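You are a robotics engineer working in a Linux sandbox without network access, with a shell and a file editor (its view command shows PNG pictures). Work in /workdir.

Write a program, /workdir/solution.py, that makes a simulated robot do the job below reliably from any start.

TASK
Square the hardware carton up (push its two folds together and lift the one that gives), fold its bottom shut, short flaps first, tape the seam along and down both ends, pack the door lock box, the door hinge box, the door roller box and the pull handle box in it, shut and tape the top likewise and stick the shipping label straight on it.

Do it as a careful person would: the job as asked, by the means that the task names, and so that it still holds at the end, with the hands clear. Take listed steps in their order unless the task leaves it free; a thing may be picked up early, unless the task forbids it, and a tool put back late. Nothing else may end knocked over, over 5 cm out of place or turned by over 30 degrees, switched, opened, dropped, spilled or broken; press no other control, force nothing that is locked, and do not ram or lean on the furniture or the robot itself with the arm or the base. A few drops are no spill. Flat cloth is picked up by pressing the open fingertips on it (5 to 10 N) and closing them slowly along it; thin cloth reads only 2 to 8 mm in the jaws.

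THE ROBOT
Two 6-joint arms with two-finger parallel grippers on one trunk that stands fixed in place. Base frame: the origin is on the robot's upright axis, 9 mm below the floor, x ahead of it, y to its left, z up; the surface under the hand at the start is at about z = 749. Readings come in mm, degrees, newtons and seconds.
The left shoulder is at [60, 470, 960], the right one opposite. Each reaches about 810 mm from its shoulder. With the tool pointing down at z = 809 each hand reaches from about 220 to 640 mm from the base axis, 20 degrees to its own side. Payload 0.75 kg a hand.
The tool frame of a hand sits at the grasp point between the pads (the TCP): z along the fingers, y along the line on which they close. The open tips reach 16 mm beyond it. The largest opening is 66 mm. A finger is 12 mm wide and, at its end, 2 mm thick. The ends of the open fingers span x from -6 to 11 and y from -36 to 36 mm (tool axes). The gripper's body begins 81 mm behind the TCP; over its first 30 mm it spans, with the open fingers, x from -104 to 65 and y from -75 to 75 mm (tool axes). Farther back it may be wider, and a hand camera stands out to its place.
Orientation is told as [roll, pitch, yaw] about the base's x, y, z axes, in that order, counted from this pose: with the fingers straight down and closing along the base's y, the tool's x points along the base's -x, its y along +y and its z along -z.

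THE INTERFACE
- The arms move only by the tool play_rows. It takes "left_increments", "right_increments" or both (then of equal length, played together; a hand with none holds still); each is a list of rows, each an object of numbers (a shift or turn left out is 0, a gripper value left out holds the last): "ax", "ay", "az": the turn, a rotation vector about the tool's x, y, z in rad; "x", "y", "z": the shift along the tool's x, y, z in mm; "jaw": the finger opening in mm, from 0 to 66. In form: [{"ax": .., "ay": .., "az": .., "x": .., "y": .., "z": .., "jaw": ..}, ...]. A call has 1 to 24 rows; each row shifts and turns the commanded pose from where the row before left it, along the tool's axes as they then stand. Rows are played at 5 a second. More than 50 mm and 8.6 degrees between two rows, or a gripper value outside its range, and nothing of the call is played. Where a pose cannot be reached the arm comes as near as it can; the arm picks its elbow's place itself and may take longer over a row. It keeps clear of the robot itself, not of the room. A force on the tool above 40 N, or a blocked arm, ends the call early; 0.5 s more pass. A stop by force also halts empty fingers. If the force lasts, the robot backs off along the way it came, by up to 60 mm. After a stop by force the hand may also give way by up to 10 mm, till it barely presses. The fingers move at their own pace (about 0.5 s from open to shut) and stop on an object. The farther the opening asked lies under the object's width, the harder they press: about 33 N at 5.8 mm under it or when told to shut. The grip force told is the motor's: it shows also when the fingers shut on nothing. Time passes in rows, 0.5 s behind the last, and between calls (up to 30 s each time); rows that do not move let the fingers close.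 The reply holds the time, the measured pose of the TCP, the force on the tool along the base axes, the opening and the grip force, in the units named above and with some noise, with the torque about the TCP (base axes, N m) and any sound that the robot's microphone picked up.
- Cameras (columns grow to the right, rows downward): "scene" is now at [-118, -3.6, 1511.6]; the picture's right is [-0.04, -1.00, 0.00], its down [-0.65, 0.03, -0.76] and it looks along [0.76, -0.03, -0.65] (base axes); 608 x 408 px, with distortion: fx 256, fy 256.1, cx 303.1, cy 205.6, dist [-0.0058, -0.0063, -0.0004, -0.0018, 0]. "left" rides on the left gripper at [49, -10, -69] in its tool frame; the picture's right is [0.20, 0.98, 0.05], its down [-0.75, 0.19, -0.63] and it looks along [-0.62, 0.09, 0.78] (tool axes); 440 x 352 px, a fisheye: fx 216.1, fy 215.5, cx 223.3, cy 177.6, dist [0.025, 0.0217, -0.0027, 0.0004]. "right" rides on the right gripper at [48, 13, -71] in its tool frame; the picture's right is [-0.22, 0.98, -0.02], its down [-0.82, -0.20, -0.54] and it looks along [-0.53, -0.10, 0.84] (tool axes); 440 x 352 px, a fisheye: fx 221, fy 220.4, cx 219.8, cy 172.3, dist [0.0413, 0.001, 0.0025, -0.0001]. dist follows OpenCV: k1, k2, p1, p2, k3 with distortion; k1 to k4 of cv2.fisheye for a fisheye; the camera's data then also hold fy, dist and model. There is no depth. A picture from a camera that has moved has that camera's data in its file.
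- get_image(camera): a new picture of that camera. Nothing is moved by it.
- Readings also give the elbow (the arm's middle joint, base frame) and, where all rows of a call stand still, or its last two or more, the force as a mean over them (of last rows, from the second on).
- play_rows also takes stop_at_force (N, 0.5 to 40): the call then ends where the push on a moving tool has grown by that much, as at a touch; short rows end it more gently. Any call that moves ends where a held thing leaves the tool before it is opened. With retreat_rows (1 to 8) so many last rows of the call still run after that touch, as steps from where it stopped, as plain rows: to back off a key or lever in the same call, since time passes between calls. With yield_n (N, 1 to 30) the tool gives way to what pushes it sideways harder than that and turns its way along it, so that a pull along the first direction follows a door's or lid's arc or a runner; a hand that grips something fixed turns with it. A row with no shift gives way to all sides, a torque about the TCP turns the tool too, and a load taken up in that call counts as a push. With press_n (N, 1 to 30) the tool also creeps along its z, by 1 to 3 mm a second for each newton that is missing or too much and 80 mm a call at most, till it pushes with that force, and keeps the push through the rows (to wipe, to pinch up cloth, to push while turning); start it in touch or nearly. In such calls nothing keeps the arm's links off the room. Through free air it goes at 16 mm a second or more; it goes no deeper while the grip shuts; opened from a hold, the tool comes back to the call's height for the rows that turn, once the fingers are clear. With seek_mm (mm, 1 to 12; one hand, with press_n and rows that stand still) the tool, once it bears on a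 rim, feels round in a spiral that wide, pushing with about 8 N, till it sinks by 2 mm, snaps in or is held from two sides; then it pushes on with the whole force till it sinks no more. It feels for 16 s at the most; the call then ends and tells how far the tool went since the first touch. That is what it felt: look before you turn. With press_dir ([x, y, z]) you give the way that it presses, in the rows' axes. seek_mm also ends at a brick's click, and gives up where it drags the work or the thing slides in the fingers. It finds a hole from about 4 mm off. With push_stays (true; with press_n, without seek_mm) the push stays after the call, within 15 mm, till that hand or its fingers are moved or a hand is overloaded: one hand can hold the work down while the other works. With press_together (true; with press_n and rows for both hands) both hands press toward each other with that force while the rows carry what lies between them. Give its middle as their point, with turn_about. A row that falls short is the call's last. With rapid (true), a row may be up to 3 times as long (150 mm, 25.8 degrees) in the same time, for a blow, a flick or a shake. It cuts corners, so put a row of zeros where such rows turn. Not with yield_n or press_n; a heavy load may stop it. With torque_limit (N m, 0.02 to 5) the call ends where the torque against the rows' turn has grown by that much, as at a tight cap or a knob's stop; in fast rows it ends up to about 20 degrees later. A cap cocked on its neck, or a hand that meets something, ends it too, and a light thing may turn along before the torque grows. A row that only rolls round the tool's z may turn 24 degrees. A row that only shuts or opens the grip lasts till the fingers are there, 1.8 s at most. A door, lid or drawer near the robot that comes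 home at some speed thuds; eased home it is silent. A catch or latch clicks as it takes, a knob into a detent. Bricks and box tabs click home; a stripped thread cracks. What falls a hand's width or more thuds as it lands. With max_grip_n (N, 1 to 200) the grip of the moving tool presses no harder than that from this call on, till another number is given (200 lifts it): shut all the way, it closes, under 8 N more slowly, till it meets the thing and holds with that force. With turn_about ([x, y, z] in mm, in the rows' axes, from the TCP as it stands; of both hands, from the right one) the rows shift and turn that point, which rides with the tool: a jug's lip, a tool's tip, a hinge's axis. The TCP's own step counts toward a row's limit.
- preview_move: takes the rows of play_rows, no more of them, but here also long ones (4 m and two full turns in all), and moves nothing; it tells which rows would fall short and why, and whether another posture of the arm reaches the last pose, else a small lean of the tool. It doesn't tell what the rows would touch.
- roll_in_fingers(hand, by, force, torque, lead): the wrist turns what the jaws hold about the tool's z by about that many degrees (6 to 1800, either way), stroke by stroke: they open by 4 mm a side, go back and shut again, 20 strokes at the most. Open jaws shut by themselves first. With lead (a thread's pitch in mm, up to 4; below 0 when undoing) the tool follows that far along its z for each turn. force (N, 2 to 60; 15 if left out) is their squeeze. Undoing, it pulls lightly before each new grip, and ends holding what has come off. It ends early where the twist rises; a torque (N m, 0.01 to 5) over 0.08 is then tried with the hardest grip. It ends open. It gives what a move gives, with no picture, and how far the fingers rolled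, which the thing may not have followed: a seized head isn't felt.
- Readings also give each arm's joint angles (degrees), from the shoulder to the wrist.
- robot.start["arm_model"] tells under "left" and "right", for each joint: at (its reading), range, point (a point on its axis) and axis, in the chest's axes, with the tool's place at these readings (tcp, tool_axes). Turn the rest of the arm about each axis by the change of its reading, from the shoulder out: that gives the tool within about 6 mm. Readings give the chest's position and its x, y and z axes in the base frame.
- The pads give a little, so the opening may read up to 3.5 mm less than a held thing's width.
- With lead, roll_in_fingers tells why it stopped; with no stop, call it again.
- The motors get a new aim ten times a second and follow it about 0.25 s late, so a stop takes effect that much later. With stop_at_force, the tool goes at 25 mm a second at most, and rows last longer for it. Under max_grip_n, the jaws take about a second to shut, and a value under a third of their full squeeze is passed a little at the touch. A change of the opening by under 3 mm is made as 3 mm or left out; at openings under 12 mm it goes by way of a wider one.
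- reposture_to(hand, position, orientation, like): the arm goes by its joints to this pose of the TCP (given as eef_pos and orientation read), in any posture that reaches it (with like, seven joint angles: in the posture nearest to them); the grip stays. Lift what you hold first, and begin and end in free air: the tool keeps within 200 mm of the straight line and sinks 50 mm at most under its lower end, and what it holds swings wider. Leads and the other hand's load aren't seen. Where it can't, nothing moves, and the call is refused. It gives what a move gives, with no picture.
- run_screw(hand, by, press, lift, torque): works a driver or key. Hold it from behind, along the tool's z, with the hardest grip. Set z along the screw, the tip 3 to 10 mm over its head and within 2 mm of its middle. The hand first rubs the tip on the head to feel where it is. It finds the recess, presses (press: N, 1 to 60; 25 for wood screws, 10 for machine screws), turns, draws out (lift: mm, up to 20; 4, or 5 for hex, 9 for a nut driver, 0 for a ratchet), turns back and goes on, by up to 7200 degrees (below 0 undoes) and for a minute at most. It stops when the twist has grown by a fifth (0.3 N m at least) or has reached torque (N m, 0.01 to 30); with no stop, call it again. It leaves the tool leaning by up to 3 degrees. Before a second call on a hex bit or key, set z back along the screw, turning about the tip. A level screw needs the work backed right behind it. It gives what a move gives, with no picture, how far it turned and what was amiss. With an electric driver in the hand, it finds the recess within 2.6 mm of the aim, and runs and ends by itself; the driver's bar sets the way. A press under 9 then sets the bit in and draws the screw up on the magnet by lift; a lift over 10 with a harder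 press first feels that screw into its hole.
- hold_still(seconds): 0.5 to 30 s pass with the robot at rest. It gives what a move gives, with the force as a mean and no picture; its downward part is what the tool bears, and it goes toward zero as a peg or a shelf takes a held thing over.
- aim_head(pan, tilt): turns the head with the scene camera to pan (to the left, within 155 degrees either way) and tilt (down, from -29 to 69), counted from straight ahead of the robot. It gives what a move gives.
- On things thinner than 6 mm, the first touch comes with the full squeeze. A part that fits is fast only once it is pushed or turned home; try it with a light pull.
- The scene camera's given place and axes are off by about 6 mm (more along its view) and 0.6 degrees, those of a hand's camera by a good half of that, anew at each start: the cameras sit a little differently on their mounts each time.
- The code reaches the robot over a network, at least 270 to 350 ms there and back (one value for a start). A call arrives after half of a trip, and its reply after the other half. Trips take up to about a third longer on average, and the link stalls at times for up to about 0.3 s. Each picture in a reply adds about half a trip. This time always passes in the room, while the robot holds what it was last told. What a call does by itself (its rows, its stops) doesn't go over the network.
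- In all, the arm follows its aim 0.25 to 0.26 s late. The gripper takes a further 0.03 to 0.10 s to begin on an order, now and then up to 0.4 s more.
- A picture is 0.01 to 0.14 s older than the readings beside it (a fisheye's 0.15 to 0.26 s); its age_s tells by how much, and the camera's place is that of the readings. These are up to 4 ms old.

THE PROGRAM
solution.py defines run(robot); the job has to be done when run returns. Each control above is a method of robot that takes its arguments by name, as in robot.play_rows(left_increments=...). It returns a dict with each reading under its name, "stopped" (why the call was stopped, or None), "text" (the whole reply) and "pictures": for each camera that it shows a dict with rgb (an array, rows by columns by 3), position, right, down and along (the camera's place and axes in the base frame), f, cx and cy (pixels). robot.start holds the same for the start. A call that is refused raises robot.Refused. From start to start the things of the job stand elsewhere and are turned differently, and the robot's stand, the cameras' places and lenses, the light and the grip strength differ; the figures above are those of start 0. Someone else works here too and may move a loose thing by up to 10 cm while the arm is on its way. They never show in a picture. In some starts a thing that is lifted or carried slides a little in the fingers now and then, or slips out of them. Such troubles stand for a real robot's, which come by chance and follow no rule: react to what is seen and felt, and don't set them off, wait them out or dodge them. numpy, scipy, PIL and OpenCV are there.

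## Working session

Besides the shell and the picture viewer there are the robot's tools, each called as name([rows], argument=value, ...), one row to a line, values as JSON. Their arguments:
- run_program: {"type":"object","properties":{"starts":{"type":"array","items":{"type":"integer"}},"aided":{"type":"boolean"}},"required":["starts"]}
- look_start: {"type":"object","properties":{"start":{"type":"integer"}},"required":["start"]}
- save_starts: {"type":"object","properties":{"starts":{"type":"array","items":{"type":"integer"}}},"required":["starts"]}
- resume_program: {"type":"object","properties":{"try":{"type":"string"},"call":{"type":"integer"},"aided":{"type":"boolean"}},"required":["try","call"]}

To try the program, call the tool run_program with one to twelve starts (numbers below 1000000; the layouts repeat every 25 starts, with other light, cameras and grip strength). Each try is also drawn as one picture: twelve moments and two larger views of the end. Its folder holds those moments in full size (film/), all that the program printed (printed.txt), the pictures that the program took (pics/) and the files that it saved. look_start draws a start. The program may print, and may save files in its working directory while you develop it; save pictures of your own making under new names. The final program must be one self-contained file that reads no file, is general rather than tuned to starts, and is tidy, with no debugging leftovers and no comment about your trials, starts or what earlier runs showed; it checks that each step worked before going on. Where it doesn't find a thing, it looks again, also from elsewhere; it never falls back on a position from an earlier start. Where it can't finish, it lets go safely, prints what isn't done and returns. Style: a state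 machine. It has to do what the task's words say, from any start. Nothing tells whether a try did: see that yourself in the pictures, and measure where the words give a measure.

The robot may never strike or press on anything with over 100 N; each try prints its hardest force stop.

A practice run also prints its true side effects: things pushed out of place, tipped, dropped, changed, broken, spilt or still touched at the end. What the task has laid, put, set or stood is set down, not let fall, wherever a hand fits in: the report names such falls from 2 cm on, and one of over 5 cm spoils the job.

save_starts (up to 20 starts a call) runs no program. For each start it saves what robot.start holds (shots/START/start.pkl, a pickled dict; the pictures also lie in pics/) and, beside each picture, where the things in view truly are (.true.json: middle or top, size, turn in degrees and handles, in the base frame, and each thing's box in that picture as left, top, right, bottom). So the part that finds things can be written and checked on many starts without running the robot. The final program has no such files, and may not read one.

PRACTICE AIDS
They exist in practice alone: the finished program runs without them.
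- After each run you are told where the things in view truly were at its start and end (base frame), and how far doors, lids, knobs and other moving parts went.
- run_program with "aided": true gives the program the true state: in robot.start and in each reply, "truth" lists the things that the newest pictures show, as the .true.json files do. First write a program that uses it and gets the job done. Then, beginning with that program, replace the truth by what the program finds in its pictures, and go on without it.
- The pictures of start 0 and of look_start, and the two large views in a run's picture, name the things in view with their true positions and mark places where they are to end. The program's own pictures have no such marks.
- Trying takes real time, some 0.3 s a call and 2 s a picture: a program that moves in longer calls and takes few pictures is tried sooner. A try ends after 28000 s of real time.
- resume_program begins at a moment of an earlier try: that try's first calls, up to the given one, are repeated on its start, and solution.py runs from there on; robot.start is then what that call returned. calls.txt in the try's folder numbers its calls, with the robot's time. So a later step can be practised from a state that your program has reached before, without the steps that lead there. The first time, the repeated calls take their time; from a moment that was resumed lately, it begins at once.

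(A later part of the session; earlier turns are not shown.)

View /workdir/v/a.png

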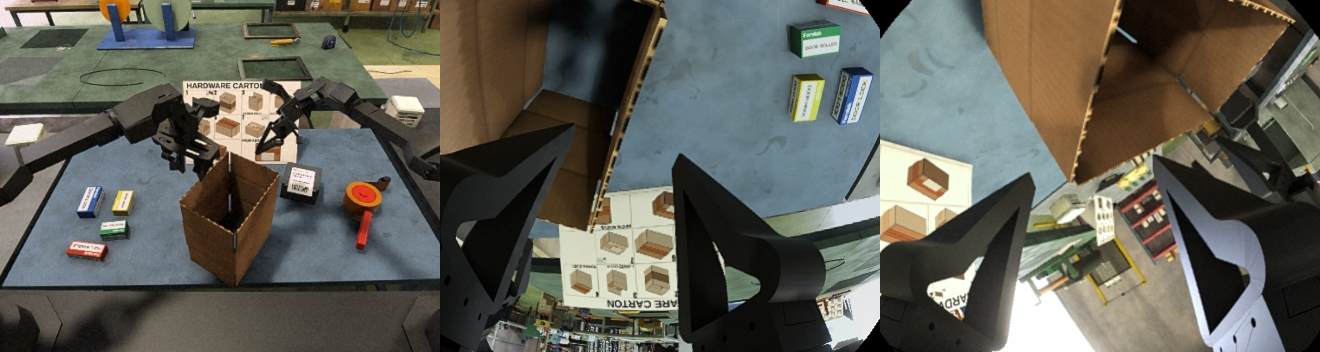

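```bash
cd /workdir && ls && wc -l src/*.py && cat src/g_job.py
```

```text
__pycache__
dev
ed
fv
lg
mk
pics
runs
shots
sm
solution.py
src
start0
sv
v
   163 src/a_geometry.py
   170 src/b_arm.py
   121 src/c_camera.py
   137 src/c_finding.py
   262 src/d_scene.py
   148 src/e_body.py
   323 src/f_paths.py
   625 src/g_job.py
   128 src/z_harness.py
  2077 total


# --------------------------------------------------------------------------------------------------------- job

CALIBRATION_POSTURES = (
    (0, -30, 120, -16, 60, 29), (-50, -14, 110, 3, 54, 14), (-58, 0, 120, 49, 48, -62), (-39, 19, 89, 2, 67, 71),
    (-25, 17, 85, 2, 58, 154), (-15, 27, 73, 0, 70, 65), (7, 18, 86, -41, 78, 97), (0, 0, 110, -4, 75, 22),
    (-29, 14, 74, 0, 87, -89), (-32, 4, 112, -20, 32, -118), (-35, 12, 110, -75, -35, -35), (-26, -7, 83, 0, 84, -36),
    (12, -25, 105, 0, 85, 12))
GRIP_DEPTH = 14                             # of the fingertips below the top of a box that is packed
BEST_PLACE = Spot(vec(360, -5, 0), -32)     # where both hands reach all round the carton most easily
MOST_VISITS, MOST_SETBACKS = 14, 4          # to one state, and in one state
# The state that follows a setback, where it is not the same state again.
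AFTER_SETBACK = {"square": "inspect_carton", "stand_up": "inspect_carton", "fold_long_flaps": "fold_short_flaps",
                 "tape": "put_gun_back", "lay_label": "smooth_label"}
STEPS = ("square up the carton", "shut and tape the bottom", "pack the boxes", "shut and tape the top", "stick on the label")

Grip = namedtuple("Grip", "name hand R depth")


class Job:
    """The state machine. Each state is a method that returns the next one, or raises a Setback."""

    def __init__(self, robot):
        self.body, self.scene = Body(robot), Scene()
        self.state = "calibrate"
        self.visits, self.setbacks = Counter(), Counter()
        self.steps_done, self.packed = 0, []
        self.work_place = self.squaring_place = self.gun_place = None
        self.work_room = None                                   # points that the work on the carton passes through
        self.box_grip = self.hold = self.label_grip = None      # how a box, the tape gun or the label is held
        self.overbend = 135

    def run(self):
        while self.state:
            self.step()
        print("Not done: " + "; ".join(STEPS[self.steps_done:]) if self.steps_done < len(STEPS) else "The job is done.")

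    def step(self):
        state = self.state
        self.visits[state] += 1
        try:
            self.state = getattr(self, state)()
        except Setback as setback:
            print(f"Setback in {state}: {setback}")
            self.setbacks[state] += 1
            self.withdraw([RIGHT] if state == "take_gun" else HANDS)
            self.state = AFTER_SETBACK.get(state, state)
        if self.visits[state] > MOST_VISITS or self.setbacks[state] > MOST_SETBACKS:
            self.state = None if state == "finish" else "finish"

    # ---- helpers

    def travel(self, *stages, carried=(), skip=()):
        """Takes the hands of the first stage to its beginning, in postures that suit all the stages."""
        self.body.travel(joined(stages), self.scene.obstacles(*skip), carried)

    def rest(self, *hands):
        self.travel({hand: [Aim(vec(340, 440 * SIDES[hand], 1000), TOOL_DOWN)] for hand in hands})

    def withdraw(self, hands):
        """Lets go of the carton and backs away into free air. A box or the gun stays in the hand."""
        body = self.body
        if self.hold and body.gap(RIGHT) < 15:
            body.arms[RIGHT].load = self.hold = None
        if self.box_grip and body.gap(self.box_grip.hand) < 15:
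            body.arms[self.box_grip.hand].load = self.box_grip = None
        for hand in hands:
            arm, pose = body.arms[hand], body.pose(hand)
            if arm.load or body.gap(hand) < 0.7:
                back = pose.shifted(30 * UP)
            else:
                pose = pose.but(jaw=min(OPEN, body.gap(hand) + 30))
                back = pose.shifted(-40 * pose.R[:, 2])
            for aim in (pose.but(rows=3), back, back.shifted(50 * UP - 30 * pose.R[:, 2]),
                        back.shifted(110 * UP + 60 * unit(arm.shoulder - pose.p))):
                with contextlib.suppress(Setback):
                    body.move({hand: [aim]}, 80)
            with contextlib.suppress(Setback):
                body.anchor(hand)

    def locate(self, find, point, hands=HANDS, pitch=40):
        """Looks at a point from the head and the given hands, and again from elsewhere, till `find` succeeds."""
        views = []
        for distance, steeper, aside in ((340, 0, 0), (380, 20, 15), (380, -5, -20)):
            self.travel({hand: [watching(point, heading_of(point - self.body.arms[hand].shoulder) + aside * SIDES[hand],
                                         distance, pitch + steeper)] for hand in hands})
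            views += self.body.look(SCENE, *hands)
            with contextlib.suppress(Setback):
                return find(views)
        return find(views)

    def locate_carton(self, hands=HANDS):
        return self.locate(self.scene.find_carton, self.scene.carton.p, hands)

    def has_moved(self, find, spot):
        """A last look before a touch: whether a thing is no longer where the move was planned for."""
        return find(self.body.look(SCENE, *HANDS)).apart(spot) > 25

    def margin(self, paths, blocks, carried=()):
        """How far paths keep from the joints' limits (degrees) and from obstacles (mm), whichever is less."""
        least = math.inf
        for hand, aims in joined([paths]).items():
            least = min(least, clearance(swept(aims, carried), blocks))
            if least > -20:
                least = min(least, self.body.arms[hand].best_ease(aims))
        return least

    def easiest(self, hand, paths):
        return first_good(paths, lambda aims: self.margin({hand: aims}, self.scene.fixtures()), 8)

    # ---- getting ready

    def calibrate(self):
        body, views = self.body, []
        aside = 4 * self.setbacks["calibrate"]
        body.call("aim_head", pan=aside, tilt=45)
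        for hand in HANDS:
            body.anchor(hand)
        for posture in CALIBRATION_POSTURES:
            body.swing({hand: body.between(hand, [vec(posture[0] + aside, *posture[1:]) * vec(side, 1, 1, side, 1, side)])
                        for hand, side in SIDES.items()}, dict.fromkeys(HANDS, 0))
            views += body.look(*HANDS)
        views += body.look(SCENE)
        if calibrate(views, body.arms, body.mounts) < 800:
            raise Setback("the pictures do not fit together")
        self.scene = Scene()
        self.scene.survey(views)
        return "plan_work_place"

    def plan_work_place(self):
        scene, fixed = self.scene, [*self.scene.fixtures(), self.scene.gun_block()]

        def margin(place):
            return min(self.margin(paths, fixed, carried) for paths, carried in all_work(place))

        places = [Spot(BEST_PLACE.p + (x, y, scene.bench), BEST_PLACE.yaw + turn)
                  for x in (-16, -8, 0, 10, 20) for y in (-15, 0, 15, 30) for turn in (-3, 0, 4, 8)]
        place = self.work_place = first_good(sorted(places, key=BEST_PLACE.raised(scene.bench).apart), margin, 10)
        points = np.vstack([swept(aims, carried) for paths, carried in all_work(place) for aims in paths.values()])
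        self.work_room = np.r_[points[points[:, 2] < scene.bench + 60], Block(place, 340, 300, 0).footprint()]
        return "plan_squaring"

    def way_of_flat(self, goal):
        flat = self.scene.flat
        return [flat_block(Spot(flat.p + (goal.p - flat.p) * t, flat.yaw + wrap(goal.yaw - flat.yaw) * t))
                for t in np.linspace(0, 1, 5)]

    def needed_room(self, goal):
        """Points on the bench that the carton and the hands pass over."""
        blocks = [*self.way_of_flat(goal)[1:], Block(Spot(goal.at(10, 0, 0), goal.yaw), 490, 270, 0),
                  Block(Spot(goal.at(-52, -160, 0), goal.yaw), 90, 130, 0)]
        return np.vstack([self.work_room, *(block.footprint() for block in blocks)])

    def in_the_way(self, goal):
        room = self.needed_room(goal)
        return [name for name, box in self.scene.boxes.items() if clearance(room, [box]) < 6]

    def plan_squaring(self):
        scene, fixed = self.scene, [*self.scene.fixtures(), self.scene.gun_block()]

        def effort(goal):
            return (norm(goal.p - scene.flat.p) / 2 + abs(wrap(goal.yaw - scene.flat.yaw)) + abs(goal.p[1]) / 2
                    + 80 * len(self.in_the_way(goal)))

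        def margin(goal):
            gaps = [clearance(block.footprint(), fixed) for block in self.way_of_flat(goal)]
            room = min(gaps[-1] - 5, min(gaps) - min(gaps[0], 12) + 12)
            return room - 10 if room < 0 else self.margin(joined(squaring(goal, 140)[:2]), fixed)

        goals = [Spot(vec(x, y, scene.bench), yaw) for x in range(420, 515, 10) for y in range(-60, 130, 15)
                 for yaw in range(-134, -85, 6)]
        self.squaring_place = first_good(sorted(goals, key=effort), margin, 8)
        return "make_room"

    def make_room(self):
        """Moves the boxes that are in the way, or that the left hand could not take for packing."""
        boxes = self.scene.boxes
        names = self.in_the_way(self.squaring_place) + [name for name in boxes if not self.packing_grip(name)]
        if not names:
            return "slide_flat"
        name = max(names, key=lambda other: boxes[other].spot.p[1])
        if self.take_box(self.plan_grip(name, HANDS, (0, 8, 16, 24, 30, 36), boxes[name].height * 0.55)[0]):
            self.park_box()
        return "make_room"

    # ---- boxes

    def plan_grip(self, name, hands, tilts, depth):
        """The grip for taking a box, as upright as reach and room allow, and its margin."""
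        box, others = self.scene.boxes[name], self.scene.obstacles(name, "bench")
        grips = []
        for hand, tilt in itertools.product(hands, tilts):
            outward = heading_of(box.spot.p - self.body.arms[hand].shoulder)
            along = pointing(outward, 90 - tilt)[:, 2]
            for turn in (0, 180):
                across = level(outward + wrap(box.spot.yaw - outward, 180) + turn + 90)
                camera_side = unit(np.cross(across, along))
                grips.append(Grip(name, hand, np.c_[camera_side, np.cross(along, camera_side), along], depth))

        def margin(grip):
            return self.margin({grip.hand: [gripping(box, grip.R, depth, box.width + 8, back) for back in (70, 0)]}, others)

        grip = first_good(grips, margin, 3)
        return grip, margin(grip)

    def packing_grip(self, name):
        grip, margin = self.plan_grip(name, [LEFT], [0], GRIP_DEPTH)
        return grip if margin >= 0 else None

    def take_box(self, grip):
        """Lifts a box off the bench. Returns False if that has to be planned anew, since things lie otherwise."""
        body, scene, (name, hand, R, depth) = self.body, self.scene, grip
        if self.box_grip:
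            self.park_box()
            return False
        box = scene.boxes[name]
        jaw = min(OPEN, box.width + 16)
        self.travel({hand: [gripping(box, R, depth, OPEN, 70), gripping(box, R, depth, jaw)]})
        try:
            seen = scene.find_box(name, body.look(SCENE, hand), box.spot)
        except Setback:
            seen = self.locate(lambda views: scene.find_box(name, views), vec(430, 150, scene.bench), pitch=55)
        if seen.spot.apart(box.spot, 50) > 15:
            return False
        R = about_z(wrap(seen.spot.yaw - box.spot.yaw, 180)) @ R
        down = gripping(seen, R, depth, jaw, speed=60)
        body.move({hand: [gripping(seen, R, depth, jaw, 35), down, down.but(rows=2), down.but(jaw=0, rows=6)]}, max_grip_n=22)
        self.box_grip = Grip(name, hand, R, depth)
        body.arms[hand].load = BOX_WEIGHT, TIP * UP
        body.move({hand: [down.shifted(25 * UP, jaw=0, speed=40), down.shifted(30 * UP - 40 * R[:, 2], jaw=0)]})
        self.check_box_grip()
        return True

    def check_box_grip(self):
        name, hand, *_ = self.box_grip
        if abs(self.body.gap(hand) - self.scene.boxes[name].width) > 8:
            raise Setback(f"the {name} is not between the fingers")

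    def park_box(self):
        """Sets the held box down where it is out of the way and easy for the left hand to take."""
        body, scene, (name, hand, R, depth) = self.body, self.scene, self.box_grip
        box, others = scene.boxes[name], scene.obstacles(name, "bench")
        room = self.work_room if scene.carton else self.needed_room(self.squaring_place)
        # Between the pads the box keeps its tilt about the line on which they close, and no other.
        tilt = math.degrees(math.asin(R[2, 0]))

        def path(place):
            R = pointing(place.spot.yaw, 90 + tilt)
            down = gripping(place, R, depth + 1, 0, speed=40)
            return [gripping(place, R, depth - 70, 0), gripping(place, R, depth - 12, 0), down,
                    down.but(jaw=box.width + 8, rows=3), gripping(place, R, depth, box.width + 8, 70)]

        def cost(place):
            wide = place._replace(width=place.width + 30)
            gap = min(clearance(wide.footprint(), others), scene.inside_edge(place.spot.p) - 40)
            return norm(place.spot.p[:2] - (420, 350)) / 8 - min(gap, 40) + 300 * (gap < 10) + 100 * (clearance(room, [wide]) < 14)

        places = sorted((box._replace(spot=Spot(vec(x, y, scene.bench), yaw)) for x in range(295, 580, 35)
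                         for y in range(250, 566, 35) for yaw in (0, -45, -90, 45)), key=cost)
        if hand == RIGHT:
            places = [box._replace(spot=Spot(scene.flat.at(x, y, FLAT_HEIGHT), 55)) for x in (-120, -80, -40) for y in (-60, 0)]
        place = first_good(places, lambda place: self.margin({hand: path(place)}, others), 3)
        aims = path(place)
        self.travel({hand: aims}, carried=held_corners(box, depth), skip=[name])
        body.move({hand: aims[:2]})
        body.arms[hand].load = self.box_grip = None
        scene.boxes[name] = place
        body.move({hand: aims[2:]})
        scene.find_box(name, body.look(SCENE, hand), place.spot)

    # ---- squaring up

    def slide_flat(self):
        scene, goal, before = self.scene, self.squaring_place, self.scene.flat
        flat = self.locate(scene.find_flat, before.p, pitch=55)
        if flat.apart(before) > 30:
            return "plan_squaring"
        turn = wrap(goal.yaw - flat.yaw)
        if norm(goal.p - flat.p) < 12 and abs(turn) < 4:
            return "square"
        part = 35 / max(35, abs(turn))
        stop = Spot(flat.p + (goal.p - flat.p) * part, flat.yaw + turn * part)
        paths = {hand: self.easiest(hand, (sliding(flat, stop, pitch)[hand] for pitch in (58, 68, 78, 48))) for hand in HANDS}
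        self.travel(paths)
        if self.has_moved(scene.find_flat, flat):
            return "plan_squaring"
< truncated lines 314-355 >
...  views, results = self.locate(list, scene.tube.at(0, 0, WIDTH / 2)), []
        for state, find in (("slide_flat", Scene.find_flat), ("stand_up", Scene.find_tube), ("true_up", Scene.find_carton)):
            for near in (scene.tube, self.work_place):
                guess = copy.copy(scene)
                guess.tube, guess.carton = (None if state == "slide_flat" else near), (near if state == "true_up" else None)
                with contextlib.suppress(Setback):
                    find(guess, views)
                    results.append((guess, state))
        if not results:
            raise Setback("the carton is not to be seen")
        self.scene, state = max(results, key=lambda result: result[0].agreement)
        return state

    def true_up(self):
        scene, carton, goal = self.scene, self.locate_carton(), self.work_place.raised(OPEN_END)
        if abs(scene.skew) < 4 + self.visits["true_up"] and carton.apart(goal) < 18:
            self.steps_done = 1
            return "fold_short_flaps"
        paths = truing(carton, scene.skew, goal)
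        self.travel(paths)
        self.body.move(paths)
        scene.carton, scene.skew = goal, 0
        return "true_up"

    # ---- shutting and taping

    def fold_short_flaps(self):
        body, scene, carton = self.body, self.scene, self.locate_carton()
        if max(scene.flaps[1::2]) > 30:
            return "fold_long_flaps"
        if not self.packed:
            return "fold_long_flaps" if all(self.fold_held(hand) for hand in (RIGHT, LEFT)) else "true_up"
        fold, ease = ({hand: shutting_short_flap(carton, hand)[stage] for hand in HANDS} for stage in (0, 1))
        self.travel(fold)
        if self.has_moved(scene.find_carton, carton):
            return "fold_short_flaps"
        body.move(fold, 50)
        body.wait(8)
        body.move(ease, 80)
        scene.flaps[::2] = 85, 85
        return "fold_long_flaps"

    def fold_held(self, hand):
        """Folds a short flap while the other hand holds the light carton by a long one. False if the carton has moved."""
        body, scene, carton, other = self.body, self.scene, self.scene.carton, HANDS[hand == LEFT]
        fold, ease = shutting_short_flap(carton, hand)
        above, around, pinch = (pinching_long_flaps(carton, scene.skew, jaw, up, rows=4)[other] for jaw, up in ((50, 60), (50, 0), (0, 0)))

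        def held(aims):
            return {hand: aims, other: [pinch.but(force=-0.6 * (aim.force @ carton.x) * carton.x, rows=1) for aim in aims]}

        self.travel({other: [above, pinch]})
        self.travel({hand: fold})
        if self.has_moved(scene.find_carton, carton):
            return False
        body.move({other: [around, pinch]}, 80)
        body.move(held(fold), 50)
        body.wait(8 if hand == RIGHT else 1)
        body.move(held(ease), 80)
        body.move({other: [around, above]})
        scene.flaps[1 - SIDES[hand]] = 85
        return True

    def begin_long_flap(self, hand):
        """Folds a long flap half way. Returns the carton, and the path that shuts the flap."""
        carton = self.locate_carton([hand])
        number = 2 + SIDES[hand]
        angle = self.scene.flaps[number]
        if angle < -10:
            path = {hand: raising_long_flap(carton, hand)}
            self.travel(path)
            self.body.move(path, 50)
        begin, rest = shutting_long_flap(carton, hand, angle)
        self.travel({hand: begin + rest})
        self.body.move({hand: begin}, 40)
        self.scene.flaps[number] = 90
        return carton, rest

    def fold_long_flaps(self):
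        """The right hand holds its flap down till the left one lies across both."""
        body = self.body
        first, rest = self.begin_long_flap(RIGHT)
        off_short_flap = body.aim(LEFT).shifted(120 * UP - 70 * first.x, speed=120) if body.tip(LEFT)[2] < first.p[2] + 80 else None
        body.move({LEFT: [off_short_flap], RIGHT: [rest[0] if off_short_flap is None else None, *rest]}, 40)
        body.move({RIGHT: [over_long_flap(first, RIGHT, 75), over_long_flap(first, RIGHT, 55),
                           over_long_flap(first, RIGHT, 48, up=12), on_top(first, RIGHT, 25, -30, up=60),
                           on_top(first, RIGHT, 25, -27, 5), on_top(first, RIGHT, 25, -27, 12, rows=3)]}, 60)
        carton, rest = self.begin_long_flap(LEFT)
        body.move({LEFT: rest}, 40)
        body.move({LEFT: [over_long_flap(carton, LEFT, 90, 14)],
                   RIGHT: [on_top(first, RIGHT, 25, -27, rows=3), on_top(first, RIGHT, 25, -27, up=20),
                           on_top(first, RIGHT, 45, -80, up=70, speed=150)]}, 40)
        self.locate_carton([RIGHT])
        if body.tip(LEFT)[2] - carton.p[2] > SHUT_END + 12:
            raise Setback("the flaps are not shut")
        self.scene.flaps = [90] * 4
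        return "take_gun"

    def gun_path(self, gun):
        grip = Spot(gun.world(GUN_GRIP), gun.yaw)
        paths = (raising_gun(Spot(grip.turned(turn).world(-GUN_GRIP), gun.yaw + turn), steepness)
                 for turn in (0, 5, -5, 10, -10) for steepness in (50, SWIVEL))
        return first_good(paths, lambda aims: self.margin({RIGHT: [*aims, aims[-1].shifted(40 * UP)]}, self.scene.fixtures()), 2)

    def take_gun(self):
        body, scene, gun = self.body, self.scene, self.scene.gun
        if self.hold:
            return "tape"
        path = self.gun_path(gun)
        self.travel({RIGHT: [path[0].shifted(100 * UP, jaw=OPEN), *path]})
        try:
            scene.find_gun(body.look(SCENE, RIGHT), gun)
        except Setback:
            self.locate(scene.find_gun, vec(430, -300, scene.bench), [RIGHT], pitch=55)
        if scene.gun.apart(gun) > 20:
            return "take_gun"
        self.gun_place = self.gun_place or scene.gun
        grip, *rise = self.gun_path(scene.gun)
        self.travel({RIGHT: [grip.shifted(80 * UP, jaw=50), grip, *rise]})
        body.move({RIGHT: [grip.shifted(40 * UP, jaw=50), grip.but(jaw=50, speed=60), grip.but(rows=7)]}, max_grip_n=10)
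        if not 17 < body.gap(RIGHT) < 28:
            body.move({RIGHT: [grip.but(jaw=OPEN, rows=3)]})
            raise Setback("the tape gun's handle is not between the fingers")
        body.move({RIGHT: rise}, 70)
        body.move({RIGHT: [rise[-1].but(rows=3)]}, max_grip_n=200)
        self.hold = GUN_HOLD
        body.arms[RIGHT].load = GUN_WEIGHT, self.hold.p + self.hold.R @ GUN_MASS_CENTRE
        body.move({RIGHT: [rise[-1].shifted(40 * UP)]}, 70)
        return "tape"

    def tape(self):
        body, scene = self.body, self.scene
        carton, pressing = scene.carton, body.aim(LEFT)
        self.travel({RIGHT: sum(taping(carton, self.hold), [])}, carried=self.hold.outline(), skip=["gun"])
        self.hold = scene.find_hold(body.look(SCENE, RIGHT), body.pose(RIGHT), self.hold)
        first, _, _ = taping(carton, self.hold)
        body.move({RIGHT: first[:2]})
        body.move({RIGHT: first[2:4], LEFT: [None, pressing.but(force=2 * carton.x - 14 * UP)]}, 30)
        body.move({RIGHT: first[4:8]}, 30)
        body.move({RIGHT: first[8:], LEFT: [None, pressing.but(force=-14 * UP)]}, 30)
        body.move({LEFT: [pressing.but(rows=2), pressing.shifted(20 * UP), on_top(carton, LEFT, 0, -55, up=20),
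                          on_top(carton, LEFT, 0, -55, 12, rows=4)]}, 60)
        _, rest, cut = taping(carton, self.hold)
        body.move({RIGHT: rest[:1]}, 40)
        body.move({RIGHT: rest[1:2], LEFT: [on_top(carton, LEFT, 0, -55, 14, push=2)]}, 30)
        for away in (4, 9, 15):
            body.move({RIGHT: [rolling(carton, self.hold, EDGE, 0, 70, 49, away=away, rows=2),
                               rolling(carton, self.hold, EDGE, 9, 90, 51, away=away, lift=-1, rows=3)]}, 30)
            if body.above_aim(RIGHT) < 7:
                break
        body.move({RIGHT: rest[2:3]}, 30)
        body.move({RIGHT: rest[3:]}, 30)
        body.move({RIGHT: cut}, 70)
        body.move({LEFT: [on_top(carton, LEFT, 0, -55, rows=2), on_top(carton, LEFT, 0, -70, up=60)]})
        return "put_gun_back"

    def put_gun_back(self):
        body, scene = self.body, self.scene
        if self.hold:
            top, *sink = self.gun_path(self.gun_place)[::-1]
            self.travel({RIGHT: [top.shifted(40 * UP), top, *sink]}, carried=self.hold.outline(), skip=["gun"])
            body.move({RIGHT: [top.shifted(15 * UP), top.but(speed=30)]})
            body.arms[RIGHT].load = self.hold = None
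            body.move({RIGHT: [top.but(rows=3), *sink]}, 70, max_grip_n=10)
            body.move({RIGHT: [sink[-1].but(jaw=50, rows=4), sink[-1].shifted(100 * UP, jaw=OPEN)]}, max_grip_n=200)
            scene.find_gun(body.look(SCENE, RIGHT), self.gun_place)
        return "check_tape"

    def check_tape(self):
        scene, carton = self.scene, self.scene.carton
        self.travel({hand: self.easiest(hand, ([watching(carton.at(-100 * SIDES[hand], 0, 30), carton.yaw + heading, 260, pitch)]
                                               for pitch in (32, 42) for heading in headings))
                     for hand, headings in ((LEFT, (-20, -35)), (RIGHT, (130, 122)))})
        views = self.body.look(SCENE, *HANDS)
        scene.find_carton(views)
        if min(scene.tape_cover(views)) < 0.6:
            print("The tape does not cover the seam and both ends; taping again.")
            self.setbacks["check_tape"] += 2
            return "fold_long_flaps"
        self.steps_done += 1
        return "take_label" if self.packed else "turn_over"

    # ---- packing

    def turn_over(self):
        body, scene = self.body, self.scene
        carton, goal = self.locate_carton(), self.work_place.raised(SHUT_END)
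        take, turn, leave = turning_over(carton, goal)
        self.travel(take, turn, leave)
        if self.has_moved(scene.find_carton, carton):
            return "turn_over"
        body.move(take)
        body.move(turn, 70)
        scene.carton, scene.upright, scene.flaps = goal, True, [0] * 4
        body.move(leave, 60)
        return "spread_flaps"

    def spread_flaps(self):
        """The hand is as wide as the carton, so the long flaps are bent outward."""
        scene, carton = self.scene, self.locate_carton()
        if max(scene.flaps[1::2]) < -17:
            self.travel({RIGHT: [watching(carton.p, 85, 440, 35)]})
            return "pack"
        bend, leave = spreading(carton)
        self.travel(bend, leave)
        if not self.has_moved(scene.find_carton, carton):
            self.body.move(bend, 50)
            self.body.wait(4)
            self.body.move(leave, 60)
            scene.flaps[1::2] = -25, -25
        return "spread_flaps"

    def pack(self):
        body, scene = self.body, self.scene
        if len(self.packed) == len(STACKS):
            self.steps_done += 1
            return "fold_short_flaps"
        name = next(name for name in STACKS if name not in self.packed)
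        grip = self.packing_grip(name)
        if not grip:
            if self.take_box(self.plan_grip(name, [LEFT], (8, 16, 24, 30, 36), scene.boxes[name].height * 0.55)[0]):
                self.park_box()
        elif self.take_box(grip):
            box, (lateral, below) = scene.boxes[name], STACKS[name]
            base = scene.boxes[below].height if below else 0
            self.travel({LEFT: lowering(scene.carton, box, lateral, base, GRIP_DEPTH)}, carried=held_corners(box, GRIP_DEPTH), skip=[name])
            *path, down = lowering(scene.find_carton(body.look(SCENE, RIGHT)), box, lateral, base, GRIP_DEPTH)
            body.move({LEFT: path}, 90)
            body.arms[LEFT].load = None
            body.move({LEFT: [down.but(rows=4)]})
            self.check_box_grip()
            if body.above_aim(LEFT) > 15:
                raise Setback(f"the {name} does not go down into the carton")
            self.packed.append(name)
            self.box_grip, jaw = None, min(OPEN, body.gap(LEFT) + 9)
            scene.boxes[name] = box._replace(spot=scene.on_bench(scene.carton, STACK_X, lateral))
            body.move({LEFT: [down.but(jaw=jaw, rows=4), down.shifted(-30 * down.R[:, 2], jaw=jaw, speed=50),
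                              *(aim.but(jaw=jaw) for aim in path[1::-1])]})
        return "pack"

    # ---- the label

    def take_label(self):
        body, scene = self.body, self.scene
        place, label = label_place(self.locate_carton()), scene.label
        blocks = [block for block in scene.obstacles("carton", *self.packed) if block.distance(label.p[None]) > 5]
        grips = [LabelGrip(slant, tilt, roll) for tilt in (22, 30, 38, 46) for slant in (35, 50, 20, 65) for roll in (90, -90)]
        grip = self.label_grip = first_good(grips, lambda grip: min(
            self.margin({RIGHT: path}, blocks) for path in (grip.taking(label), grip.laying(place) + grip.leaving(place))), 8)
        self.travel({RIGHT: grip.taking(label), LEFT: [watching(place.p, -75, 240, 40)]})
        if scene.find_label(body.look(SCENE, RIGHT)).apart(label) > 15:
            return "take_label"
        body.move({RIGHT: grip.taking(label)})
        return "lay_label"

    def lay_label(self):
        """The far end goes down first, and the left hand tacks it before the right one lets go."""
        body, scene, grip = self.body, self.scene, self.label_grip
        place = label_place(scene.carton)
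        self.travel({RIGHT: grip.laying(place)}, carried=prism(lattice((-70, 70), (-30, 30)), 110, 110))
        pinch = Spot(body.tip(RIGHT), place.yaw)
        held = scene.find_held_label(body.look(SCENE, *HANDS), pinch)
        turned = place.turned(pinch.yaw - held.yaw)
        aimed = Spot(turned.at(*-pinch.local(held.at(LABEL_LENGTH / 2 - LABEL_PINCH, 0, 0))[:2], 0)
                     + (LABEL_LENGTH / 2 - LABEL_PINCH) * turned.x, turned.yaw)
        self.travel({LEFT: [on_top(scene.carton, LEFT, -35, -30, up=70), *tacking(place)]})
        body.move({RIGHT: grip.laying(aimed)}, 30)
        body.move({LEFT: tacking(place)}, 60)
        for aim in grip.leaving(aimed):
            body.move({RIGHT: [aim]})
        body.move({LEFT: tacking(place)[1::-1]}, 60)
        return "smooth_label"

    def smooth_label(self):
        body, scene = self.body, self.scene

        def find(views):
            return scene.find_stuck_label(views, label_place(scene.find_carton(views)))

        paths = smoothing(scene.carton, self.locate(find, scene.carton.p, pitch=55))
        self.travel(paths)
        body.move(paths, 50)
        body.move({hand: [body.aim(hand).but(rows=3), body.aim(hand).shifted(60 * UP)] for hand in HANDS}, 60)
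        askew = wrap(self.locate(find, scene.carton.p, pitch=55).yaw - scene.carton.yaw, 180)
        print(f"The label is {abs(askew):.1f} degrees off the seam's line.")
        self.steps_done += abs(askew) < 8
        return "finish"

    def finish(self):
        if self.box_grip:
            self.park_box()
        self.put_gun_back()
        self.rest(*HANDS)


def run(robot):
    Job(robot).run()
```

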